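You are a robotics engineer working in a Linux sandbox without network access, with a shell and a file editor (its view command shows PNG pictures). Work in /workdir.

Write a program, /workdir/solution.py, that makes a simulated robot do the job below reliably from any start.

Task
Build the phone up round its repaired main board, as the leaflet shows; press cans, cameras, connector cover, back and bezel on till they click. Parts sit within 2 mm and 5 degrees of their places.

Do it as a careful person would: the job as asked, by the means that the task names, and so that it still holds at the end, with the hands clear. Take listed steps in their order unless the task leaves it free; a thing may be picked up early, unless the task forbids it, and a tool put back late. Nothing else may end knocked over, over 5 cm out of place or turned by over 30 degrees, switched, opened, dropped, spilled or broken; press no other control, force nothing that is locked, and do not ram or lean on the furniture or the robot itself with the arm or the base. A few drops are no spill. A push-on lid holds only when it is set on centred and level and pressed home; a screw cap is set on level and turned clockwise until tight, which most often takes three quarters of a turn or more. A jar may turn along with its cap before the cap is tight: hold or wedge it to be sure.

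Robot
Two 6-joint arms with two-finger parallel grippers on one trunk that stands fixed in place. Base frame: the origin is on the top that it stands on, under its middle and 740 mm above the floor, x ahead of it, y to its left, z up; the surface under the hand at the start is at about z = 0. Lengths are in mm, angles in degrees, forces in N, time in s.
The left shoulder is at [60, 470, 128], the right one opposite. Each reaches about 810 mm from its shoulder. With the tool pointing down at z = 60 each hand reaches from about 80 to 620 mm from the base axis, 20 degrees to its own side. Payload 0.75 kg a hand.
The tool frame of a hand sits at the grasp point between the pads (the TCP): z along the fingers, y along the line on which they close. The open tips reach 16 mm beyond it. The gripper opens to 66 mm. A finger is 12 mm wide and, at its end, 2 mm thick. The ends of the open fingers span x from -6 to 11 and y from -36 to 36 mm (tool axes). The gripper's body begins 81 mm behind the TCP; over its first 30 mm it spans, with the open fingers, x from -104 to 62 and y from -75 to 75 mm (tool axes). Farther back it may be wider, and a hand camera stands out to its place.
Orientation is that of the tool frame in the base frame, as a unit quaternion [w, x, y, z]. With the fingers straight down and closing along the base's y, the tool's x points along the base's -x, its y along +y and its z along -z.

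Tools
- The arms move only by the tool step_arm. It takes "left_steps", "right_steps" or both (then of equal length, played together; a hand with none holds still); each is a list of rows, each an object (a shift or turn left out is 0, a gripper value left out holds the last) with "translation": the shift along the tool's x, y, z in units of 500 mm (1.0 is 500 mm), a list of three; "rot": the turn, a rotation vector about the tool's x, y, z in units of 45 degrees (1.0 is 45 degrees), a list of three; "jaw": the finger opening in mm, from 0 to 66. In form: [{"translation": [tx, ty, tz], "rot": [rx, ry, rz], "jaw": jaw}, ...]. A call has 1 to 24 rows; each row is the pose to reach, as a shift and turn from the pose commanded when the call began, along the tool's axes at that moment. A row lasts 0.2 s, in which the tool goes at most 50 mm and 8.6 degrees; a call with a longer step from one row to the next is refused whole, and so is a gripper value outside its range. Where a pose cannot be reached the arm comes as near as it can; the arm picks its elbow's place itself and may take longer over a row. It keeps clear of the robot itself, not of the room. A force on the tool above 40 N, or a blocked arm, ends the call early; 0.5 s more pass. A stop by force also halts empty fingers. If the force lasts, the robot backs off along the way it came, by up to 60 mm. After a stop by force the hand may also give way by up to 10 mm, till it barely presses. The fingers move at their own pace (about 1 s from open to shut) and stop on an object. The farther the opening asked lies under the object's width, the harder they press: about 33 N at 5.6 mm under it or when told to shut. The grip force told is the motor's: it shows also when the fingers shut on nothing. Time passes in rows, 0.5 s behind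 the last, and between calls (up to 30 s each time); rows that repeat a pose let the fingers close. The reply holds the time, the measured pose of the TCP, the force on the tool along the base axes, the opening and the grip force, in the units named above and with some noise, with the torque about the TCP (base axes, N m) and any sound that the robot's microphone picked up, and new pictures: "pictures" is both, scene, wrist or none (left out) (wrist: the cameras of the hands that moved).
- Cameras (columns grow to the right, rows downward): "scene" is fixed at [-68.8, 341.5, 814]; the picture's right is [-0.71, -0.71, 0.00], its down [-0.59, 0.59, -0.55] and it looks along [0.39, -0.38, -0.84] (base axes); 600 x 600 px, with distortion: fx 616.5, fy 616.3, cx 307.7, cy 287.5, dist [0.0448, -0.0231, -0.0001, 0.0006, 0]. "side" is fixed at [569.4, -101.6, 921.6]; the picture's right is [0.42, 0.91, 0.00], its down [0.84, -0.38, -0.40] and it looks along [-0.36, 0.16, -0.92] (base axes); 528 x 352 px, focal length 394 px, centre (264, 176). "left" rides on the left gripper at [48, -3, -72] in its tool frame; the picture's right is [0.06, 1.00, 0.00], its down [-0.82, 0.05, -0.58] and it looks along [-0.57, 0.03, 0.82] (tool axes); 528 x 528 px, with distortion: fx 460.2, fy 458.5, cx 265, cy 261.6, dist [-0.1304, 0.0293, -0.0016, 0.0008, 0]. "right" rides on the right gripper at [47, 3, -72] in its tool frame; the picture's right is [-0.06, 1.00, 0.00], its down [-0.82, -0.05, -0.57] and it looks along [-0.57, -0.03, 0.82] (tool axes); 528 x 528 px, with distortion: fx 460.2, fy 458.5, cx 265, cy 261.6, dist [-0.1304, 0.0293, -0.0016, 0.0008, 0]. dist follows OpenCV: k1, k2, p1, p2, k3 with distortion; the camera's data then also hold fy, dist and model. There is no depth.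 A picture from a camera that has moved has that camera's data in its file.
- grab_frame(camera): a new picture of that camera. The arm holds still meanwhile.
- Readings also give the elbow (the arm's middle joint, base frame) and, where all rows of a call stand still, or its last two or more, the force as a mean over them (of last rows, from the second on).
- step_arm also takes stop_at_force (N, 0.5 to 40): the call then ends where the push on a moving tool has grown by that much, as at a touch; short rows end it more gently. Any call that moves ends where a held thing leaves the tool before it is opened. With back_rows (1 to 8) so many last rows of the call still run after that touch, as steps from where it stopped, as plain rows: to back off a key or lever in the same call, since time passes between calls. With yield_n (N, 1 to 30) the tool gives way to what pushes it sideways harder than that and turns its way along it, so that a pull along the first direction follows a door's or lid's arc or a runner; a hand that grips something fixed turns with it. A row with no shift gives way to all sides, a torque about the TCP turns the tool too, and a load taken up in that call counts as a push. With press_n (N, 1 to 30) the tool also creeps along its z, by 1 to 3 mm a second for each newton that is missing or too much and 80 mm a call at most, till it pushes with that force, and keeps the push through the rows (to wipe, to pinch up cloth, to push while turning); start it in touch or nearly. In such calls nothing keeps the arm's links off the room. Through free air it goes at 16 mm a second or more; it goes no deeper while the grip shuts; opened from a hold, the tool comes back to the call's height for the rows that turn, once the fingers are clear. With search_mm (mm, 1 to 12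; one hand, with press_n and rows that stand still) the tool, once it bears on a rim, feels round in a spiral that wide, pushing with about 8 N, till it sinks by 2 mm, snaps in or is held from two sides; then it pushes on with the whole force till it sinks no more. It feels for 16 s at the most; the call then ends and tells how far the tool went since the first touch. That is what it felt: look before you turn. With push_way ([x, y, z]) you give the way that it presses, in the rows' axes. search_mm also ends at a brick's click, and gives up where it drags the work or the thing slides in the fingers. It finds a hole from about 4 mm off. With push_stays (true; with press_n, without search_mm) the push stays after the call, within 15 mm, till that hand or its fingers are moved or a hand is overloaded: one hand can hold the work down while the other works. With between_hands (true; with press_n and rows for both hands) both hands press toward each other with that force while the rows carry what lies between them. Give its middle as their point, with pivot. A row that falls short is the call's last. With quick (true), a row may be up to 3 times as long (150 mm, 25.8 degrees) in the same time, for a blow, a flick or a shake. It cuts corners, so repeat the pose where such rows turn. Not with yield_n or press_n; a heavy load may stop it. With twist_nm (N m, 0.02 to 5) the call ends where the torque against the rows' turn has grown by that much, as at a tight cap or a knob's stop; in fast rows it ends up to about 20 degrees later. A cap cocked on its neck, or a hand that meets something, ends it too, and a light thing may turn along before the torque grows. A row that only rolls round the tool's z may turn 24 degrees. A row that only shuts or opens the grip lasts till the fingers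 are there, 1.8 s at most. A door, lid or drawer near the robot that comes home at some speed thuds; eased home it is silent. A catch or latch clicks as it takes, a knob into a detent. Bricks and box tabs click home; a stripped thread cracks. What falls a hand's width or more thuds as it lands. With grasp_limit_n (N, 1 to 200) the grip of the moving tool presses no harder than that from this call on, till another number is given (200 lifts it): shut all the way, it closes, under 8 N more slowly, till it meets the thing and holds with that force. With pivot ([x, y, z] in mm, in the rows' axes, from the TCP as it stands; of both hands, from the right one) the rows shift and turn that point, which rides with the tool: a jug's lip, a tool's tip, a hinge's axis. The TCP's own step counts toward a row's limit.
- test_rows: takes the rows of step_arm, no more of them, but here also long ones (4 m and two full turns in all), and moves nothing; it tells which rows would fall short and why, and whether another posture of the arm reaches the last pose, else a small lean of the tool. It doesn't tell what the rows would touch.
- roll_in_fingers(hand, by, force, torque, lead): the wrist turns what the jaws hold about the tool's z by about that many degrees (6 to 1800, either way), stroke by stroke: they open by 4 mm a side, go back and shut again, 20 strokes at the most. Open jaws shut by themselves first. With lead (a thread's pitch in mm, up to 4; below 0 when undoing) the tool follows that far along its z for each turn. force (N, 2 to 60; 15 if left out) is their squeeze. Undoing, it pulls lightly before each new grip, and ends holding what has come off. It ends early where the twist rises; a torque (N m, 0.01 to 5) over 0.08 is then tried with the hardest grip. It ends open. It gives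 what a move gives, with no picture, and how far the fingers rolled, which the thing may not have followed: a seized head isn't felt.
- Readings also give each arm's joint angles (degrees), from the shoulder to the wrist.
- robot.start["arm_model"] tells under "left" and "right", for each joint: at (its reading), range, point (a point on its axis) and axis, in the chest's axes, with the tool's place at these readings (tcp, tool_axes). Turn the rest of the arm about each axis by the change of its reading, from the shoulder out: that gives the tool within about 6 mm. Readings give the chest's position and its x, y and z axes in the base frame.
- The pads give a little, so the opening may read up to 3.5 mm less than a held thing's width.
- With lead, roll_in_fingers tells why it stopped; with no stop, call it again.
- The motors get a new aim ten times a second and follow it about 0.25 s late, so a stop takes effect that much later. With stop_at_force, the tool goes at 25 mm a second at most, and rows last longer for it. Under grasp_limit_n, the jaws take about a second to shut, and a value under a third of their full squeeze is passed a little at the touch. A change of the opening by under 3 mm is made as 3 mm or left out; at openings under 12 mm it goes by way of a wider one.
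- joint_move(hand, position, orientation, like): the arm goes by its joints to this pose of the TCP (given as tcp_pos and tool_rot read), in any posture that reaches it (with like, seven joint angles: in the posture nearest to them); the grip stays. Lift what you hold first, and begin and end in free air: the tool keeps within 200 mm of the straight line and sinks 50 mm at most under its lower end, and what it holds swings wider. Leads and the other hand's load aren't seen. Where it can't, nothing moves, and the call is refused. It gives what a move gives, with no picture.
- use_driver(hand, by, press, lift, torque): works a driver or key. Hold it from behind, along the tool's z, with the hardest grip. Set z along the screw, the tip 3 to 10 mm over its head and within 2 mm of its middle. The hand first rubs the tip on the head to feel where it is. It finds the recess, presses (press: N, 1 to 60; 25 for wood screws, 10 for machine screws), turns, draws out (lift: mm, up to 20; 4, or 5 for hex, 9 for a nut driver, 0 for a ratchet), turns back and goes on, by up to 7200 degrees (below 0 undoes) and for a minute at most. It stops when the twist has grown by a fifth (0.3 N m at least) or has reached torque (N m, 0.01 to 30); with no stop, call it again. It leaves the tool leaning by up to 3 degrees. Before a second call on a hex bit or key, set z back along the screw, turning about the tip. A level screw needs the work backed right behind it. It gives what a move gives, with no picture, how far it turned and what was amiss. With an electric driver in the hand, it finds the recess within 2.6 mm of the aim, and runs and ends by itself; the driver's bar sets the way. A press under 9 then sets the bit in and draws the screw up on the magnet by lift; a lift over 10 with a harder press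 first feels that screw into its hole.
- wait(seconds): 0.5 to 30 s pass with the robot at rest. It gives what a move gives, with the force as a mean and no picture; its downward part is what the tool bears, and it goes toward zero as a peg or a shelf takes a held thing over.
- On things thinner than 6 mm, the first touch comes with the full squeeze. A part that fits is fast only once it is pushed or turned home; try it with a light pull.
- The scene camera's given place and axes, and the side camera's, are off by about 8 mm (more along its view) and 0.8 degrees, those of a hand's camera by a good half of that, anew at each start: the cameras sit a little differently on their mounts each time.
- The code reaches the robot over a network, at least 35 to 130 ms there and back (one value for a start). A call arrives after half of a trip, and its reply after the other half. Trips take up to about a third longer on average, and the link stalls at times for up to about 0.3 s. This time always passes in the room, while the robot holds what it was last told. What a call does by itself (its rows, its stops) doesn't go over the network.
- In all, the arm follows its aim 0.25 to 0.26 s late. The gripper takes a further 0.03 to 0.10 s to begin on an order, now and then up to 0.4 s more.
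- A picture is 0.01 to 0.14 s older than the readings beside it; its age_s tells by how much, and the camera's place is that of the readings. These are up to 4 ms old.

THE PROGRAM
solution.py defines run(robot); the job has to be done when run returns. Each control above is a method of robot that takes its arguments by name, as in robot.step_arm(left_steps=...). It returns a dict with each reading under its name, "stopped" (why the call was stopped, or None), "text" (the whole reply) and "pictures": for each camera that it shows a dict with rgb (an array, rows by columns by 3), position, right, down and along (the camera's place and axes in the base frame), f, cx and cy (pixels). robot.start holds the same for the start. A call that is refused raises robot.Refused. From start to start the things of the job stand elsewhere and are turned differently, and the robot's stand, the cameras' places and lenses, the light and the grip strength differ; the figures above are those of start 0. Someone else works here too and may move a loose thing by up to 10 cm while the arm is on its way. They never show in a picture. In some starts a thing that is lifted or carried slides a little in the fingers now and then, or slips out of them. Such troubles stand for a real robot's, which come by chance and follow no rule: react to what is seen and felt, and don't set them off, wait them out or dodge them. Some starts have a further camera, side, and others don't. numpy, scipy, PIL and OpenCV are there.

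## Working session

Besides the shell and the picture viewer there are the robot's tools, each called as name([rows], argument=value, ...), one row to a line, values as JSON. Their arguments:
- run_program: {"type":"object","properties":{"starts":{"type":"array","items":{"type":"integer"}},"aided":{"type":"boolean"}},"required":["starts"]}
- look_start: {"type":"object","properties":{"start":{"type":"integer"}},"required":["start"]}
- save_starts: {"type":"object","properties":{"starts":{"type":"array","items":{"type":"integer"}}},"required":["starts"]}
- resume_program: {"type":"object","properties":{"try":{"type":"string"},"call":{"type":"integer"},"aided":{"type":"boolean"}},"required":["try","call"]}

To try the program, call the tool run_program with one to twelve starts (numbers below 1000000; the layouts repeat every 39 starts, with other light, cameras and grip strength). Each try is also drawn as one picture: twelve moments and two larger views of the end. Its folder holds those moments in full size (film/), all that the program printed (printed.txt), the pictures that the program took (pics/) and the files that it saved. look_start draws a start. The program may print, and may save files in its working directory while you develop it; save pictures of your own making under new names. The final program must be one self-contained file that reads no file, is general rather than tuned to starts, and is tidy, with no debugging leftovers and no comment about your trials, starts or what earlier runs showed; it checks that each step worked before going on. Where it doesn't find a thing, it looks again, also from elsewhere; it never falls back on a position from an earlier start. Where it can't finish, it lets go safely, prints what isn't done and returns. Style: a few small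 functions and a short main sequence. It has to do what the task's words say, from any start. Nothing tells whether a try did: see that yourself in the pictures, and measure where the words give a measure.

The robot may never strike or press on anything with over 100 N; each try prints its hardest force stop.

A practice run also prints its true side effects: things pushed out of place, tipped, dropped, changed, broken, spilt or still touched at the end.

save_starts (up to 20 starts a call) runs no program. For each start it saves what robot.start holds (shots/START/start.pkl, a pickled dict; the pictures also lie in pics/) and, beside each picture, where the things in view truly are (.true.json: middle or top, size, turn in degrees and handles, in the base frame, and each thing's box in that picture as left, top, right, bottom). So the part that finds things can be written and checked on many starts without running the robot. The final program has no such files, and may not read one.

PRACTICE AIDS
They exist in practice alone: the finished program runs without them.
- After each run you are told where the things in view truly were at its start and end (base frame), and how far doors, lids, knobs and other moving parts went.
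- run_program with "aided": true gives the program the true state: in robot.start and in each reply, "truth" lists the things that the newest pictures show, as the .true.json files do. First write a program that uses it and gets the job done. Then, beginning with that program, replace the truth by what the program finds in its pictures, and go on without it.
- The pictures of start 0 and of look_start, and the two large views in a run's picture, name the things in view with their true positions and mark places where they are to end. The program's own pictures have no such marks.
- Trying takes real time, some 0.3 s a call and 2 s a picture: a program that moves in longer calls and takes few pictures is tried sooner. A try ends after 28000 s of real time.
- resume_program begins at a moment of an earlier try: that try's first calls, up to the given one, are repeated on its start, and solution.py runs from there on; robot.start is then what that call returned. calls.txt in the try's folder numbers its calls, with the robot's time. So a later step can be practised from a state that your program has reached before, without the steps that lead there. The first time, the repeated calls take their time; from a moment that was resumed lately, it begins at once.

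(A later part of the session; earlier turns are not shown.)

run_program(starts=[1,4,5,14,31,20,7,16])

```text
start 1: the program ran to its end; ended at 638 s after 431 calls; force stops 0; side effects: none; picture: runs/029_start1/film.png
truly, at the start (base frame, mm): repaired main board middle [245.0, 223.0, 16.0], turned -103.0 degrees; phone earpiece middle [344.0, 116.0, 15.0], turned -103.0 degrees; coin motor middle [227.0, 145.0, 15.0], turned -103.0 degrees; loudspeaker box middle [416.0, 190.0, 16.0], turned -103.0 degrees; small charging board middle [401.0, 121.0, 15.0], turned -103.0 degrees; flat phone battery middle [242.0, -165.0, 15.0], turned -102.0 degrees; charging coil plate middle [320.0, -182.0, 13.0], turned -102.0 degrees; sim card carrier middle [406.0, -188.0, 15.0], turned -102.0 degrees; large shield can middle [310.0, 218.0, 14.0], turned -103.0 degrees; small shield can middle [300.0, 174.0, 14.0], turned -103.0 degrees; connector cover middle [290.0, 128.0, 14.0], turned -103.0 degrees; large camera middle [364.0, 206.0, 15.0], turned -103.0 degrees; small camera middle [354.0, 163.0, 15.0], turned -103.0 degrees; teal phone back middle [271.0, -269.0, 14.0], turned -102.0 degrees; camera bezel middle [396.0, -259.0, 14.0], turned -102.0 degrees; open phone frame middle [308.0, 0.0, 27.0], turned -90.0 degrees
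truly, at the end (base frame, mm): repaired main board middle [348.0, 1.0, 28.0], turned -90.0 degrees; phone earpiece middle [344.0, 116.0, 15.0], turned -103.0 degrees; coin motor middle [227.0, 145.0, 15.0], turned -103.0 degrees; loudspeaker box middle [416.0, 190.0, 16.0], turned -103.0 degrees; small charging board middle [401.0, 121.0, 15.0], turned -103.0 degrees; flat phone battery middle [301.0, 0.0, 27.0], turned -90.0 degrees; charging coil plate middle [301.0, 0.0, 30.0], turned -90.0 degrees; sim card carrier middle [406.0, -188.0, 15.0], turned -102.0 degrees; large shield can middle [353.0, 0.0, 29.0], turned -90.0 degrees; small shield can middle [344.0, -19.0, 29.0], turned -90.0 degrees; connector cover middle [335.0, 0.0, 27.0], turned -89.0 degrees; large camera middle [357.0, 20.0, 28.0], turned -90.0 degrees; small camera middle [340.0, 20.0, 28.0], turned -90.0 degrees; teal phone back middle [271.0, -269.0, 14.0], turned -102.0 degrees; camera bezel middle [396.0, -259.0, 14.0], turned -102.0 degrees; black spacer middle [293.0, -477.0, 10.0], turned -90.0 degrees
BAD pressed large can 20 q2 71 lean 12 [-1.33  2.12 -1.08] True [-0.21 -0.33  0.6   0.36  0.54  0.33]
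BAD pressed small can 28 q2 72 lean 16 [-1.6   2.92 -1.55] True [0.26 0.19 0.41 0.1  0.4  0.28]
  slid battery [ 0.06  0.05 -0.94 -0.08  1.23 -0.01]

start 4: the program ran to its end; ended at 689 s after 449 calls; force stops 1, the hardest at 40 N; side effects: none; picture: runs/029_start4/film.png
truly, at the start (base frame, mm): repaired main board middle [163.0, 141.0, 16.0], turned -78.0 degrees; phone earpiece middle [298.0, 85.0, 15.0], turned -78.0 degrees; coin motor middle [180.0, 63.0, 15.0], turned -78.0 degrees; loudspeaker box middle [333.0, 183.0, 16.0], turned -78.0 degrees; small charging board middle [348.0, 114.0, 15.0], turned -78.0 degrees; flat phone battery middle [164.0, -175.0, 15.0], turned -87.0 degrees; charging coil plate middle [244.0, -171.0, 13.0], turned -87.0 degrees; sim card carrier middle [328.0, -155.0, 15.0], turned -87.0 degrees; large shield can middle [225.0, 164.0, 14.0], turned -78.0 degrees; small shield can middle [234.0, 120.0, 14.0], turned -78.0 degrees; connector cover middle [244.0, 73.0, 14.0], turned -78.0 degrees; large camera middle [278.0, 176.0, 15.0], turned -78.0 degrees; small camera middle [288.0, 132.0, 15.0], turned -78.0 degrees; teal phone back middle [219.0, -267.0, 14.0], turned -87.0 degrees; camera bezel middle [337.0, -227.0, 14.0], turned -87.0 degrees; open phone frame middle [308.0, -50.0, 27.0], turned -90.0 degrees
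truly, at the end (base frame, mm): repaired main board middle [349.0, -50.0, 28.0], turned -90.0 degrees; coin motor middle [180.0, 63.0, 15.0], turned -78.0 degrees; loudspeaker box middle [333.0, 183.0, 16.0], turned -78.0 degrees; small charging board middle [348.0, 114.0, 15.0], turned -78.0 degrees; flat phone battery middle [301.0, -50.0, 27.0], turned -90.0 degrees; charging coil plate middle [245.0, -172.0, 13.0], turned -88.0 degrees; sim card carrier middle [328.0, -155.0, 15.0], turned -87.0 degrees; large shield can middle [354.0, -51.0, 27.0], turned -90.0 degrees; small shield can middle [345.0, -70.0, 27.0], turned -89.0 degrees; connector cover middle [335.0, -51.0, 27.0], turned -91.0 degrees; large camera middle [358.0, -31.0, 28.0], turned -90.0 degrees; small camera middle [341.0, -31.0, 29.0], turned -89.0 degrees; teal phone back middle [219.0, -267.0, 14.0], turned -87.0 degrees; camera bezel middle [337.0, -227.0, 14.0], turned -87.0 degrees; black spacer middle [293.0, -527.0, 10.0], turned -90.0 degrees; thumb nut middle [341.0, -527.0, 12.0], turned -90.0 degrees
  slid main board [ 0.07 -0.03 -1.15 -0.32  4.22 -0.05]
  press stopped in row 4 (left hand): the force on the tool passed its limit at 40 N (the readings are from after the stop)
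BAD pressed small camera 28 q2 70 lean 17 [-1.41  1.8  -1.24] True [ 0.09 -0.08  0.21  0.33  0.03 -0.31]
TROUBLE coil plate t=673 stopped in row 8 (right hand): the held thing left the tool [ 245.24 -180.79   35.44]
LOST slip coil plate [ 245. -181.   35.] [None, None]

start 5: the program ran to its end; ended at 728 s after 510 calls; force stops 2, the hardest at 40 N; side effects: none; picture: runs/029_start5/film.png
truly, at the start (base frame, mm): repaired main board middle [215.0, 150.0, 16.0], turned -91.0 degrees; phone earpiece middle [334.0, 66.0, 15.0], turned -91.0 degrees; coin motor middle [214.0, 70.0, 15.0], turned -91.0 degrees; loudspeaker box middle [390.0, 153.0, 16.0], turned -91.0 degrees; small charging board middle [390.0, 83.0, 15.0], turned -91.0 degrees; flat phone battery middle [167.0, -189.0, 15.0], turned -81.0 degrees; charging coil plate middle [246.0, -177.0, 13.0], turned -81.0 degrees; sim card carrier middle [328.0, -151.0, 15.0], turned -81.0 degrees; large shield can middle [280.0, 159.0, 14.0], turned -91.0 degrees; small shield can middle [280.0, 114.0, 14.0], turned -91.0 degrees; connector cover middle [279.0, 66.0, 14.0], turned -91.0 degrees; large camera middle [335.0, 159.0, 15.0], turned -91.0 degrees; small camera middle [335.0, 114.0, 15.0], turned -91.0 degrees; teal phone back middle [232.0, -275.0, 14.0], turned -81.0 degrees; camera bezel middle [345.0, -222.0, 14.0], turned -81.0 degrees; open phone frame middle [308.0, -50.0, 27.0], turned -90.0 degrees
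truly, at the end (base frame, mm): repaired main board middle [349.0, -50.0, 28.0], turned -90.0 degrees; phone earpiece middle [334.0, 66.0, 15.0], turned -91.0 degrees; coin motor middle [214.0, 70.0, 15.0], turned -91.0 degrees; loudspeaker box middle [390.0, 153.0, 16.0], turned -91.0 degrees; small charging board middle [389.0, 83.0, 15.0], turned -91.0 degrees; flat phone battery middle [301.0, -50.0, 27.0], turned -90.0 degrees; charging coil plate middle [301.0, -50.0, 30.0], turned -90.0 degrees; sim card carrier middle [328.0, -151.0, 15.0], turned -81.0 degrees; large shield can middle [354.0, -51.0, 27.0], turned -90.0 degrees; small shield can middle [345.0, -70.0, 27.0], turned -90.0 degrees; connector cover middle [336.0, -51.0, 27.0], turned -90.0 degrees; large camera middle [358.0, -31.0, 30.0], turned -89.0 degrees; small camera middle [341.0, -32.0, 29.0], turned -90.0 degrees; teal phone back middle [232.0, -275.0, 14.0], turned -81.0 degrees; camera bezel middle [345.0, -222.0, 14.0], turned -81.0 degrees; black spacer middle [293.0, -527.0, 10.0], turned -90.0 degrees
  press stopped in row 4 (left hand): the force on the tool passed its limit at 40 N (the readings are from after the stop)
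BAD pressed large camera 24 q2 73 lean 22 [-1.25  3.47 -0.76] True [-0.03  0.07 -0.54 -0.15  0.56  0.04]
  press stopped in row 3 (left hand): the force on the tool passed its limit at 40 N (the readings are from after the stop)
BAD pressed small camera 32 q2 70 lean 18 [-3.3   6.88 -2.  ] True [0.37 0.04 0.71 0.01 0.01 0.36]
  regrip connector cover [ 0.47 -1.45  0.    0.1  -0.07 -0.11] 19.7
  slid connector cover [ 0.   -0.05 -1.13  1.02 -0.5   0.06]

start 14: the program ran to its end; ended at 688 s after 475 calls; force stops 0; side effects: none; picture: runs/029_start14/film.png
truly, at the start (base frame, mm): repaired main board middle [287.0, 202.0, 16.0], turned -91.0 degrees; phone earpiece middle [405.0, 116.0, 15.0], turned -91.0 degrees; coin motor middle [285.0, 122.0, 15.0], turned -91.0 degrees; loudspeaker box middle [462.0, 202.0, 16.0], turned -91.0 degrees; small charging board middle [460.0, 132.0, 15.0], turned -91.0 degrees; flat phone battery middle [230.0, -252.0, 15.0], turned -63.0 degrees; charging coil plate middle [302.0, -216.0, 13.0], turned -63.0 degrees; sim card carrier middle [372.0, -167.0, 15.0], turned -63.0 degrees; large shield can middle [352.0, 210.0, 14.0], turned -91.0 degrees; small shield can middle [351.0, 165.0, 14.0], turned -91.0 degrees; connector cover middle [350.0, 117.0, 14.0], turned -91.0 degrees; large camera middle [407.0, 209.0, 15.0], turned -91.0 degrees; small camera middle [406.0, 164.0, 15.0], turned -91.0 degrees; teal phone back middle [317.0, -314.0, 14.0], turned -63.0 degrees; camera bezel middle [409.0, -230.0, 14.0], turned -63.0 degrees; open phone frame middle [358.0, -50.0, 27.0], turned -90.0 degrees
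truly, at the end (base frame, mm): repaired main board middle [399.0, -50.0, 28.0], turned -90.0 degrees; phone earpiece middle [405.0, 116.0, 15.0], turned -91.0 degrees; coin motor middle [285.0, 122.0, 15.0], turned -91.0 degrees; loudspeaker box middle [462.0, 202.0, 16.0], turned -91.0 degrees; small charging board middle [460.0, 132.0, 15.0], turned -91.0 degrees; flat phone battery middle [352.0, -50.0, 27.0], turned -90.0 degrees; charging coil plate middle [352.0, -50.0, 30.0], turned -90.0 degrees; sim card carrier middle [372.0, -167.0, 15.0], turned -63.0 degrees; large shield can middle [404.0, -51.0, 27.0], turned -90.0 degrees; small shield can middle [395.0, -70.0, 29.0], turned -87.0 degrees; connector cover middle [386.0, -51.0, 27.0], turned -91.0 degrees; large camera middle [408.0, -31.0, 30.0], turned -96.0 degrees; small camera middle [392.0, -31.0, 29.0], turned -87.0 degrees; teal phone back middle [317.0, -314.0, 14.0], turned -63.0 degrees; camera bezel middle [409.0, -229.0, 14.0], turned -63.0 degrees; wide parts board middle [324.0, -261.0, 7.0], turned -63.0 degrees
  slid main board [ 0.11 -0.03 -0.64 -0.19  2.6   0.04]
  slid large can [-0.02  0.01 -2.79 -0.23  3.1   0.03]
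  slid small can [-0.03 -0.02 -2.28  0.67  0.93 -0.12]
BAD pressed small can 20 q2 72 lean 37 [-1.73  4.65 -0.73] True [ 0.52  0.2   0.25 -0.32  0.2  -1.2 ]
TROUBLE large camera t=344 stopped in row 1 (left hand): the held thing left the tool [396.65 -47.38  33.68]
LOST slip large camera [397. -47.  34.] [None, None]
BAD pressed small camera 24 q2 69 lean 25 [-3.45  5.61 -1.24] True [ 0.25  0.25  0.96 -0.14  0.27 -0.07]

start 31: the program ran to its end; ended at 730 s after 500 calls; force stops 1, the hardest at 40 N; side effects: none; picture: runs/029_start31/film.png
truly, at the start (base frame, mm): repaired main board middle [180.0, 137.0, 16.0], turned -69.0 degrees; phone earpiece middle [322.0, 102.0, 15.0], turned -69.0 degrees; coin motor middle [209.0, 62.0, 15.0], turned -69.0 degrees; loudspeaker box middle [342.0, 204.0, 16.0], turned -69.0 degrees; small charging board middle [367.0, 139.0, 15.0], turned -69.0 degrees; flat phone battery middle [225.0, -228.0, 15.0], turned -78.0 degrees; charging coil plate middle [303.0, -211.0, 13.0], turned -78.0 degrees; sim card carrier middle [383.0, -181.0, 15.0], turned -78.0 degrees; large shield can middle [237.0, 169.0, 14.0], turned -69.0 degrees; small shield can middle [253.0, 127.0, 14.0], turned -69.0 degrees; connector cover middle [270.0, 83.0, 14.0], turned -69.0 degrees; large camera middle [288.0, 189.0, 15.0], turned -69.0 degrees; small camera middle [305.0, 147.0, 15.0], turned -69.0 degrees; teal phone back middle [294.0, -310.0, 14.0], turned -78.0 degrees; camera bezel middle [404.0, -250.0, 14.0], turned -78.0 degrees; open phone frame middle [308.0, -50.0, 27.0], turned -90.0 degrees
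truly, at the end (base frame, mm): repaired main board middle [349.0, -49.0, 28.0], turned -90.0 degrees; phone earpiece middle [322.0, 102.0, 15.0], turned -69.0 degrees; coin motor middle [209.0, 62.0, 15.0], turned -69.0 degrees; loudspeaker box middle [342.0, 204.0, 16.0], turned -69.0 degrees; small charging board middle [367.0, 139.0, 15.0], turned -69.0 degrees; flat phone battery middle [301.0, -49.0, 27.0], turned -90.0 degrees; charging coil plate middle [301.0, -49.0, 30.0], turned -90.0 degrees; sim card carrier middle [383.0, -181.0, 15.0], turned -78.0 degrees; large shield can middle [354.0, -50.0, 27.0], turned -91.0 degrees; small shield can middle [345.0, -69.0, 27.0], turned -89.0 degrees; connector cover middle [335.0, -50.0, 27.0], turned -90.0 degrees; large camera middle [358.0, -31.0, 30.0], turned -87.0 degrees; small camera middle [341.0, -30.0, 29.0], turned -92.0 degrees; teal phone back middle [294.0, -310.0, 14.0], turned -78.0 degrees; camera bezel middle [404.0, -250.0, 14.0], turned -78.0 degrees; wide parts board middle [313.0, -260.0, 7.0], turned -78.0 degrees
  press stopped in row 4 (left hand): the force on the tool passed its limit at 40 N (the readings are from after the stop)
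BAD pressed large camera 24 q2 71 lean 21 [-0.78  2.36 -0.46] True [-0.13  0.05 -0.05  0.46  1.1   0.63]
BAD pressed small camera 20 q2 75 lean 22 [-0.55  2.25  0.05] True [ 0.44  0.04  0.52 -0.44  0.52 -0.01]

start 20: the program ran to its end; ended at 652 s after 446 calls; force stops 1, the hardest at 40 N; side effects: none; picture: runs/029_start20/film.png
truly, at the start (base frame, mm): repaired main board middle [200.0, 190.0, 16.0], turned -75.0 degrees; phone earpiece middle [337.0, 140.0, 15.0], turned -75.0 degrees; coin motor middle [221.0, 113.0, 15.0], turned -75.0 degrees; loudspeaker box middle [368.0, 239.0, 16.0], turned -75.0 degrees; small charging board middle [386.0, 172.0, 15.0], turned -75.0 degrees; flat phone battery middle [235.0, -222.0, 15.0], turned -57.0 degrees; charging coil plate middle [302.0, -178.0, 13.0], turned -57.0 degrees; sim card carrier middle [367.0, -122.0, 15.0], turned -57.0 degrees; large shield can middle [261.0, 216.0, 14.0], turned -75.0 degrees; small shield can middle [272.0, 173.0, 14.0], turned -75.0 degrees; connector cover middle [284.0, 126.0, 14.0], turned -75.0 degrees; large camera middle [314.0, 230.0, 15.0], turned -75.0 degrees; small camera middle [325.0, 187.0, 15.0], turned -75.0 degrees; teal phone back middle [328.0, -274.0, 14.0], turned -57.0 degrees; camera bezel middle [410.0, -180.0, 14.0], turned -57.0 degrees; open phone frame middle [358.0, 0.0, 27.0], turned -90.0 degrees
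truly, at the end (base frame, mm): repaired main board middle [399.0, 0.0, 28.0], turned -90.0 degrees; phone earpiece middle [337.0, 140.0, 15.0], turned -75.0 degrees; coin motor middle [221.0, 113.0, 15.0], turned -75.0 degrees; loudspeaker box middle [368.0, 239.0, 16.0], turned -75.0 degrees; small charging board middle [386.0, 172.0, 15.0], turned -75.0 degrees; flat phone battery middle [351.0, 0.0, 27.0], turned -90.0 degrees; charging coil plate middle [351.0, 0.0, 30.0], turned -90.0 degrees; sim card carrier middle [367.0, -122.0, 15.0], turned -57.0 degrees; large shield can middle [404.0, -1.0, 27.0], turned -91.0 degrees; small shield can middle [395.0, -20.0, 27.0], turned -89.0 degrees; connector cover middle [385.0, -1.0, 27.0], turned -90.0 degrees; large camera middle [408.0, 19.0, 30.0], turned -90.0 degrees; small camera middle [391.0, 20.0, 29.0], turned -89.0 degrees; teal phone back middle [328.0, -274.0, 14.0], turned -57.0 degrees; camera bezel middle [410.0, -180.0, 14.0], turned -57.0 degrees; small heat pad middle [275.0, -503.0, 10.0], turned -90.0 degrees
BAD pressed large camera 16 q2 70 lean 17 [-0.97  1.32 -0.42] True [-0.54 -0.59  0.55  0.05  0.33  0.31]
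  press stopped in row 3 (left hand): the force on the tool passed its limit at 40 N (the readings are from after the stop)
BAD pressed small camera 24 q2 73 lean 17 [-1.4   1.82 -0.71] True [-0.25 -0.25  0.55 -0.04  0.42  0.64]

start 7: the program ran to its end; ended at 714 s after 483 calls; force stops 0; side effects: none; picture: runs/029_start7/film.png
truly, at the start (base frame, mm): repaired main board middle [219.0, 160.0, 16.0], turned -95.0 degrees; phone earpiece middle [331.0, 68.0, 15.0], turned -95.0 degrees; loudspeaker box middle [393.0, 151.0, 16.0], turned -95.0 degrees; small charging board middle [388.0, 81.0, 15.0], turned -95.0 degrees; flat phone battery middle [216.0, -193.0, 15.0], turned -102.0 degrees; charging coil plate middle [295.0, -209.0, 13.0], turned -102.0 degrees; sim card carrier middle [380.0, -215.0, 15.0], turned -102.0 degrees; large shield can middle [284.0, 165.0, 14.0], turned -95.0 degrees; small shield can middle [281.0, 120.0, 14.0], turned -95.0 degrees; connector cover middle [277.0, 72.0, 14.0], turned -95.0 degrees; large camera middle [339.0, 160.0, 15.0], turned -95.0 degrees; small camera middle [335.0, 115.0, 15.0], turned -95.0 degrees; teal phone back middle [246.0, -296.0, 14.0], turned -102.0 degrees; camera bezel middle [370.0, -287.0, 14.0], turned -102.0 degrees; open phone frame middle [358.0, -50.0, 27.0], turned -90.0 degrees; small parts board middle [300.0, 118.0, 7.0], turned -95.0 degrees
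truly, at the end (base frame, mm): repaired main board middle [399.0, -50.0, 28.0], turned -90.0 degrees; phone earpiece middle [331.0, 68.0, 15.0], turned -95.0 degrees; coin motor middle [212.0, 80.0, 15.0], turned -95.0 degrees; loudspeaker box middle [393.0, 151.0, 16.0], turned -95.0 degrees; small charging board middle [388.0, 81.0, 15.0], turned -95.0 degrees; flat phone battery middle [351.0, -50.0, 27.0], turned -90.0 degrees; charging coil plate middle [352.0, -50.0, 30.0], turned -90.0 degrees; sim card carrier middle [380.0, -215.0, 15.0], turned -102.0 degrees; large shield can middle [404.0, -51.0, 27.0], turned -91.0 degrees; small shield can middle [395.0, -70.0, 27.0], turned -90.0 degrees; connector cover middle [385.0, -51.0, 27.0], turned -90.0 degrees; large camera middle [408.0, -31.0, 28.0], turned -90.0 degrees; small camera middle [391.0, -31.0, 28.0], turned -90.0 degrees; teal phone back middle [246.0, -296.0, 14.0], turned -102.0 degrees; camera bezel middle [370.0, -287.0, 14.0], turned -102.0 degrees; wide parts board middle [284.0, -258.0, 7.0], turned -102.0 degrees
BAD placed main board drop 8.2 [ 0.14 -0.12 -0.6 ] [-0.02 -0.03 -0.31  0.21  0.21 -0.12] False [ 0.  0.  0.  0.  0. -0.]
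BAD placed large can drop 2.3 [0.52 0.08 0.25] [ 0.06  0.07 -0.53  0.34  0.3  -0.23] True [ 0.7   0.01  1.91 -0.21 -4.32  0.54]
BAD placed small can drop 3.1 [1.36 0.18 0.82] [ 0.12 -0.04 -0.41  0.38  0.37  0.08] False [ 0. -0.  0. -0.  0.  0.]
BAD placed connector cover drop 3.4 [ 0.52  0.42 -0.07] [-0.08  0.06 -0.22  0.53 -0.26 -0.15] True [ 0.88  0.24 -0.21 -0.17  0.61 -0.87]

start 16: the program ran to its end; ended at 760 s after 498 calls; force stops 0; side effects: none; picture: runs/029_start16/film.png
truly, at the start (base frame, mm): repaired main board middle [260.0, 180.0, 16.0], turned -88.0 degrees; phone earpiece middle [383.0, 101.0, 15.0], turned -88.0 degrees; coin motor middle [263.0, 100.0, 15.0], turned -88.0 degrees; loudspeaker box middle [435.0, 191.0, 16.0], turned -88.0 degrees; small charging board middle [438.0, 121.0, 15.0], turned -88.0 degrees; flat phone battery middle [284.0, -180.0, 15.0], turned -86.0 degrees; charging coil plate middle [363.0, -175.0, 13.0], turned -86.0 degrees; sim card carrier middle [447.0, -157.0, 15.0], turned -86.0 degrees; large shield can middle [325.0, 192.0, 14.0], turned -88.0 degrees; small shield can middle [327.0, 147.0, 14.0], turned -88.0 degrees; connector cover middle [329.0, 99.0, 14.0], turned -88.0 degrees; large camera middle [380.0, 194.0, 15.0], turned -88.0 degrees; small camera middle [382.0, 149.0, 15.0], turned -88.0 degrees; teal phone back middle [340.0, -272.0, 14.0], turned -86.0 degrees; camera bezel middle [457.0, -229.0, 14.0], turned -86.0 degrees; open phone frame middle [358.0, -50.0, 27.0], turned -90.0 degrees
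truly, at the end (base frame, mm): repaired main board middle [399.0, -50.0, 28.0], turned -90.0 degrees; phone earpiece middle [383.0, 101.0, 15.0], turned -88.0 degrees; coin motor middle [263.0, 100.0, 15.0], turned -88.0 degrees; loudspeaker box middle [435.0, 191.0, 16.0], turned -88.0 degrees; small charging board middle [438.0, 121.0, 15.0], turned -88.0 degrees; flat phone battery middle [352.0, -50.0, 27.0], turned -90.0 degrees; charging coil plate middle [351.0, -50.0, 30.0], turned -90.0 degrees; sim card carrier middle [447.0, -157.0, 15.0], turned -86.0 degrees; large shield can middle [404.0, -51.0, 27.0], turned -90.0 degrees; small shield can middle [395.0, -70.0, 27.0], turned -90.0 degrees; connector cover middle [385.0, -51.0, 27.0], turned -90.0 degrees; large camera middle [408.0, -31.0, 28.0], turned -90.0 degrees; small camera middle [391.0, -31.0, 29.0], turned -80.0 degrees; teal phone back middle [340.0, -272.0, 14.0], turned -86.0 degrees; camera bezel middle [457.0, -229.0, 14.0], turned -86.0 degrees; black spacer middle [343.0, -527.0, 10.0], turned -90.0 degrees
BAD pressed small camera 24 q2 72 lean 25 [-3.8   6.31 -2.18] True [ 0.14  0.23  0.99 -0.18  1.52 -0.79]
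BAD placed connector cover drop 2.4 [-0.53  0.34  0.41] [-0.08  0.02 -0.32  0.51  0.03 -0.05] True [-0.95  0.17  0.46  0.    0.13 -0.22]
```

```bash
cd /workdir && ls && wc -l src/*
```

```text
__pycache__
dev
mk.sh
pics
runs
shots
solution.py
src
src_v1
start0
   15 src/00_head.py
  111 src/10_geom.py
  252 src/30_vision.py
   76 src/35_models.py
   51 src/40_kin.py
  201 src/50_arm.py
  103 src/60_bench.py
  261 src/70_parts.py
 1070 total
```

```bash
cd /workdir && cat src/00_head.py src/10_geom.py src/40_kin.py src/50_arm.py
```

```text
"""Builds the phone up part by part, with the hand cameras guiding every pick and every placing."""
import re
from dataclasses import dataclass

import cv2
import numpy as np
from numpy.linalg import inv, norm, solve
from scipy.linalg import block_diag
from scipy.spatial.transform import Rotation


class Trouble(Exception):
    """A step did not work."""


# ---------------------------------------------------------------- geometry (mm, degrees)


def turn(axis, degrees):
    return cv2.Rodrigues(np.radians(degrees) * np.eye(3)["xyz".index(axis)])[0]


def pose(xyz=(0, 0, 0), rot=np.eye(3)):
    T = np.eye(4)
    T[:3, :3], T[:3, 3] = rot, xyz
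    return T


def flat(x=0, y=0, z=0, yaw=0):
    return pose((x, y, z), turn("z", yaw))


def twist(v):
    """The pose of a shift and a rotation vector."""
    return pose(v[:3], cv2.Rodrigues(np.radians(v[3:]))[0])


def untwist(T):
    return np.r_[T[:3, 3], Rotation.from_matrix(T[:3, :3]).as_rotvec(degrees=True)]


def adjoint(T):
    """Turns a small twist of frame T into the same twist in T's parent."""
    A = block_diag(T[:3, :3], T[:3, :3])
    A[:3, 3:] = np.radians(np.cross(T[:3, 3], T[:3, :3].T).T)
    return A


def carry(T, points):
    return np.asarray(points) @ T[:3, :3].T + T[:3, 3]


def unit(v):
    return v / (norm(v, axis=-1, keepdims=True) + 1e-9)


def yaw_of(T):
    return np.degrees(np.arctan2(T[1, 0], T[0, 0]))


def tilt_of(T):
    return np.degrees(np.arccos(min(T[2, 2], 1)))


class World:
    """A tree of frames, with a Kalman filter over the errors of all their poses."""

    def __init__(self):
        self.parent, self.nominal, self.error, self.slot = {}, {}, {}, {}
        self.cov = np.zeros((0, 0))

    def put(self, name, parent, T, spread):
        if name not in self.slot:
            self.slot[name] = slice(len(self.cov), len(self.cov) + 6)
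            self.cov = np.pad(self.cov, (0, 6))
        self.parent[name], self.nominal[name], self.error[name] = parent, T, np.eye(4)
        self.cov[self.slot[name]] = self.cov[:, self.slot[name]] = 0
        self.loosen(name, spread)

    def move(self, name, parent, spread):
        """Hang a frame on another parent, where it is now."""
        change = np.eye(len(self.cov))
        change[self.slot[name]] = self.lever(name, parent)
        self.cov = change @ self.cov @ change.T
        self.nominal[name], self.error[name], self.parent[name] = self.at(name, parent), np.eye(4), parent
        self.loosen(name, spread)

    def loosen(self, name, spread):
        self.cov[self.slot[name], self.slot[name]] += np.diag(np.square(spread))

    def chain(self, name):
        """Each frame from the root down to this one, with its pose in the base frame."""
        if name is None:
            return [(None, np.eye(4))]
        above = self.chain(self.parent[name])
        return above + [(name, above[-1][1] @ self.nominal[name] @ self.error[name])]

    def at(self, name, within=None):
        return inv(self.chain(within)[-1][1]) @ self.chain(name)[-1][1]

    def lever(self, name, within):
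        """How the errors of all frames twist one frame as seen from another."""
        H, back = np.zeros((6, len(self.cov))), inv(self.at(name))
        for end, sign in (name, 1), (within, -1):
            for frame, T in self.chain(end)[1:]:
                H[:, self.slot[frame]] += sign * adjoint(back @ T)
        return H

    def doubt(self, name, within):
        H = self.lever(name, within)
        return H @ self.cov @ H.T + 1e-6 * np.eye(6)

    def correct(self, name, within, fit):
        """Take in where a picture showed one frame within another."""
        total = np.zeros(len(self.cov))
        for _ in range(3):
            H, miss = self.lever(name, within), untwist(inv(fit.pose) @ self.at(name, within))
            gain = self.cov @ H.T @ inv(np.eye(6) + fit.information @ H @ self.cov @ H.T)
            step = gain @ (fit.pull - fit.information @ (miss - H @ total)) - total
            total += step
            for frame, slot in self.slot.items():
                self.error[frame] = self.error[frame] @ twist(step[slot])
        self.cov -= gain @ fit.information @ H @ self.cov
        self.cov = (self.cov + self.cov.T) / 2




# ---------------------------------------------------------------- the arms

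UPPER_ARM, FOREARM, HAND, CRANK = 305.9, 300, 199.8, 11.3
WIDE = 66.
SIGN = {"left": -1, "right": 1}
FLANGE = turn("y", 90)
DOWN = turn("y", 180)
LOWEST, HIGHEST = np.array([-170, -60, 21, -170, 8, -170]), np.array([170, 68, 165, 170, 123, 170])
STIFFNESS = np.array([250, 265, 227, 60, 40, 25])  # N m a radian
OFFSETS = [(.2, .2, 1.2), (.2, .7, .2), (.2, 1.5, .2), (3, .2, .2), (.2, 2.5, .2), (.2, .2, 3)]


def links(side, q):
    s = SIGN[side]
    return [pose((60, -470 * s, 128), turn("z", s * q[0])), pose(rot=turn("y", q[1] + CRANK - 90)),
            pose((UPPER_ARM, 0, 0), turn("y", q[2] - CRANK)), pose((FOREARM, 0, 0), turn("x", s * q[3])),
            pose(rot=turn("y", q[4])), pose((HAND, 0, 0), turn("x", s * q[5]) @ FLANGE)]


def forward(side, q):
    return np.linalg.multi_dot(links(side, q))


def backward(side, T):
    """The joint angles for a pose of the tool."""
    s = SIGN[side]
    wrist = carry(T, (0, 0, -HAND)) - (60, -470 * s, 128)
    span = min(norm(wrist), UPPER_ARM + FOREARM - .01)
    heading, bend, up = np.degrees([
        np.arctan2(wrist[1], wrist[0]),
        np.arccos((span ** 2 - UPPER_ARM ** 2 - FOREARM ** 2) / (2 * UPPER_ARM * FOREARM)),
        np.arcsin(unit(wrist)[2]) + np.arccos((UPPER_ARM ** 2 + span ** 2 - FOREARM ** 2) / (2 * UPPER_ARM * span))])
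    hand = (turn("z", heading) @ turn("y", bend - up)).T @ T[:3, :3] @ FLANGE.T
    a, b, c = Rotation.from_matrix(hand).as_euler("XYX", degrees=True)
    return np.array([s * heading, 90 - CRANK - up, bend + CRANK, s * a, b, s * c])



def sag(q):
    """How far the arm's weight bends each joint."""
    upper, fore = np.sin(np.radians([q[1] + CRANK, q[1] + q[2]]))
    return np.array([0, 1.13 * upper + .8 * fore, .33 * fore, 0, .08, 0])


def band(q):
    """How far each joint's friction lets it trail its aim."""
    return np.array([.14, .45 + .45 * sag(q)[1], .33, .17, .28, .16])


# A finger's outline near its tip, from the middle of the tip's edge: far side, tip, near side.
FINGER = np.array([[(-5.9, .2, -2.4), (-24.5, 5.4, -53)], [(3.4, 0, 0), (-3.4, -.1, 0)],
                   [(9.6, 12.25, -23.85), (5.3, 2.5, -1.9)]])
FINGER_HULL = np.array([(-5.6, -.6, .6), (5.5, -.6, .6), (5.5, 2.2, .6), (-30, 6, -64), (15.5, 23, -48),
                        (-30, 70, -64), (15.5, 70, -48)])
TIPS = pose((3, 0, 17.3))
FINE, IDLE = [0, 2, 4], [1, 3, 5]


class Arm:
    """Moves the fingertips to true poses, by a model of the arm that the pictures keep correcting."""

    def __init__(self, robot, world, side):
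        self.robot, self.world, self.side = robot, world, side
        self.shoulder = links(side, np.zeros(6))[0][:2, 3]
        self.joints = [f"{side} joint {k}" for k in range(6)]
        self.tool, self.tips, self.camera = f"{side} tool", f"{side} tips", f"{side} camera"
        world.put(side, None, np.eye(4), (2, 2, 2, .3, .3, .3))
        for joint, parent, offset in zip(self.joints, [side] + self.joints, OFFSETS):
            world.put(joint, parent, np.eye(4), (1, 1, 1, *offset))
        self.q, self.clicks = None, 0
        self.take(robot.start)
        self.aim, self.ordered, self.jaw = self.q, self.order(self.q), min(self.opening, WIDE)
        self.mount = inv(forward(side, self.q)) @ View(robot.start["pictures"][side]).given
        world.put(self.camera, self.tool, self.mount, (3.5, 3.5, 3.5, .4, .4, .4))
        world.put(self.tips, self.tool, TIPS, (1, .3, 1.5, .1, .2, .1))

    def note(self, tool):
        """Note a reading of the tool's pose."""
        q = backward(self.side, tool)
        moved, self.q = np.zeros(6) if self.q is None else np.abs(q - self.q), q
        for joint, link, offset, way in zip(self.joints, links(self.side, q), OFFSETS, moved):
            self.world.nominal[joint] = link
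            self.world.loosen(joint, np.r_[0, 0, 0, np.greater(offset, .2) * .008 * way ** .5])
        self.world.put(self.tool, self.joints[-1], np.eye(4), (.1, .1, .1, .05, .05, .05))

    def take(self, reply):
        turned = Rotation.from_quat(reply[self.side + "_tool_rot"], scalar_first=True).as_matrix()
        self.note(pose(reply[self.side + "_tcp_pos"], turned))
        self.reply, self.opening = reply, reply[self.side + "_opening"]
        for sound in re.findall("snap|click|pop", " ".join(re.findall("heard.*", reply.get("text", "")))):
            self.clicks += -1 if sound == "pop" else 1

    def picture(self):
        self.play([self.aim], pictures="wrist")
        return View(self.reply["pictures"][self.side])

    def see(self):
        """A picture from this hand, with the fingers blanked out."""
        view = self.picture()
        for hull in self.both(FINGER_HULL):
            uv = view.pixels(carry(self.world.at(self.tips, self.camera), hull))
            cv2.fillConvexPoly(view.clear, cv2.convexHull(uv.astype(np.int32)), 0)
        return view

    def both(self, points, opening=None):
        """Points of one finger, for both fingers."""
        moved = points + (0, (self.opening if opening is None else opening) / 2, 0)
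        return np.array([moved, moved * (1, -1, 1)])

    def see_fingers(self):
        """Learn where the fingers are before the camera; they must stand against a light ground."""
        view, T = self.picture(), self.world.at(self.tips, self.camera)
        one, other = carry(T, self.both(FINGER))
        start, end = np.r_[one, other[:, ::-1]].transpose(1, 0, 2)
        points = np.linspace(start, end, 14).reshape(-1, 3)
        aside = view.aside(points, np.tile(end - start, (14, 1)))
        fit = Edges(view, T, points, aside, np.full(points.shape, 40.)).fit(T, self.world.doubt(self.tips, self.camera))
        if fit.share > .55:
            self.world.correct(self.tips, self.camera, fit)
        return fit.share

    def reached(self, q):
        """Where the tips truly are at these joint readings."""
        T = self.world.at(self.side)
        for joint, link in zip(self.joints, links(self.side, q)):
            T = T @ link @ self.world.error[joint]
        return T @ self.world.at(self.tips, self.joints[-1])

    def angles(self, goal):
        """The joint readings at which the tips truly have this pose, or None if it is out of reach."""
        q = plain = backward(self.side, goal @ inv(TIPS))
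        for _ in range(4):
            q = q + plain - backward(self.side, self.reached(q) @ inv(TIPS))
        good = (q > LOWEST).all() and (q < HIGHEST).all() and norm((self.reached(q) - goal)[:3, 3]) < .3
        return q if good else None

    def order(self, aim):
        """The pose to command for the joints to rest at these angles."""
        return forward(self.side, aim - sag(aim))

    def swing(self, aim):
        """Go to these joint angles through free air; this also fixes the pose from which later rows count."""
        self.aim, self.ordered = aim, self.order(aim)
        turned = Rotation.from_matrix(self.ordered[:3, :3]).as_quat(scalar_first=True)
        self.take(self.robot.joint_move(hand=self.side, position=list(self.ordered[:3, 3]), orientation=list(turned),
                                        like=list(np.insert(self.aim, 2, 0))))

    def play(self, stations, pace=20, **options):
        """Aim the joints at each set of angles in turn, in rows of at most pace mm."""
        path = []
        for start, end in zip([self.aim] + stations, stations):
            way = gap(forward(self.side, start), forward(self.side, end))
            path += list(np.linspace(start, end, int(max(norm(way[:3]) / pace, norm(way[3:]) / 7)) + 2)[1:])
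        while path:
            steps = [untwist(inv(self.ordered) @ self.order(q)) for q in path[:24]]
            rows = [{"translation": list(v[:3] / 500), "rot": list(v[3:] / 45), "jaw": float(self.jaw)} for v in steps]
            self.aim, path = path[:24][-1], path[24:]
            self.take(self.robot.step_arm(**{self.side + "_steps": rows}, **options))
            if self.reply["stopped"]:
                self.aim = self.q
            self.ordered = self.order(self.aim)
            if self.reply["stopped"]:
                raise Trouble(self.reply["stopped"].split(";")[0])

    def must_reach(self, goal):
        q = self.angles(goal)
        if q is None:
            raise Trouble(f"the {self.side} hand cannot reach there")
        return q

    def lead(self, way, gain=6):
        """How far beyond its goal each joint is aimed, to get there against its friction."""
        return np.clip(gain * way, -.9 * band(self.q), .9 * band(self.q))

    def go(self, *goals, pace=10):
        """Move the tips in straight lines through these poses; they stop within a few millimetres of the last."""
        here, q, stations = self.world.at(self.tips), self.q, []
        for goal in goals:
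            way = gap(here, goal)
            count = int(max(norm(way[:3]), 2 * norm(way[3:])) / 35) + 1
            for k in range(1, count + 1):
                before, q = q, self.must_reach(shifted(here, way * k / count))
                lead = self.lead((q - before) * count)
                stations += [before + lead, q + lead] if k == 1 else [q + lead]
            here = goal
        self.play(stations + [stations[-1], q], pace)

    def settle(self, goal, across=.25, height=.4, spin=.4, point=(0, 0, 0)):
        """Ease the tips, or a point they carry, to a pose close by. A fixed commanded orientation keeps the wrist quiet."""
        def missing():
            return carry(goal, point) - carry(self.world.at(self.tips), point)

        def near(slack):
            return norm(missing()[:2]) < across * slack and abs(missing()[2]) < height * slack

        for _ in range(6):
            if norm(missing()) < 3 and abs(gap(self.world.at(self.tips), goal)[5]) < spin:
                break
            self.go(goal, pace=5)
        rest, lever, even = self.aim, self.lever(), np.eye(6)[:, FINE]
        turns = lever[3:] @ (np.eye(6) - sag_slope(self.q))
        even[IDLE] = -solve(turns[:, IDLE], turns[:, FINE])
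        for k in range(20):
            if near(1 + max(k - 8, 0) / 6):
                break
            miss = missing()
            miss[2] -= np.clip(miss[2], -height / 2, height / 2)
            need = np.zeros(6)
            need[FINE] = solve(lever[:3, FINE], miss)
            rest = rest + even @ (.6 * need[FINE])
            self.play([rest + even @ self.lead(need, 3)[FINE]] * 2)
        self.aim = rest
        return near(2)

    def push(self, q, force):
        """Bend the joints so that the tips, which touch something at these readings, push on it with this force."""
        bend = np.degrees(force @ np.degrees(self.lever()[:3]) / 1000 / STIFFNESS)
        self.play([q + bend + self.lead(bend, 1)] * 2, 3)

    def withdraw(self):
        """Rise clear of the work, whatever came before."""
        here = self.world.at(self.tips)
        inward = unit(self.shoulder - here[:2, 3])
        clear = flat(*inward * 15, max(80 - here[2, 3], 0)) @ here
        self.play([self.q + backward(self.side, goal @ inv(TIPS)) - backward(self.side, here @ inv(TIPS))
                   for goal in (flat(z=min(20, (clear - here)[2, 3])) @ here, clear)], 8)
        self.swing(self.aim)

    def lever(self):
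        """How a degree of each joint moves the tips."""
        here = self.reached(self.q)
        return np.stack([gap(here, self.reached(self.q + e / 100)) * 100 for e in np.eye(6)], 1)

    def grip(self, jaw, rows=3, **options):
        self.jaw = min(jaw, WIDE)
        self.play([self.aim] * rows, **options)


def sag_slope(q):
    return np.stack([sag(q + e) - sag(q) for e in np.eye(6)], 1)


def gap(here, there):
    """The shift and the turn from one pose to another, in the base's axes."""
    return np.r_[(there - here)[:3, 3], untwist(there @ inv(here))[3:]]


def shifted(here, way):
    """The pose that lies this gap away."""
    return pose(here[:3, 3] + way[:3], twist(way)[:3, :3] @ here[:3, :3])
```

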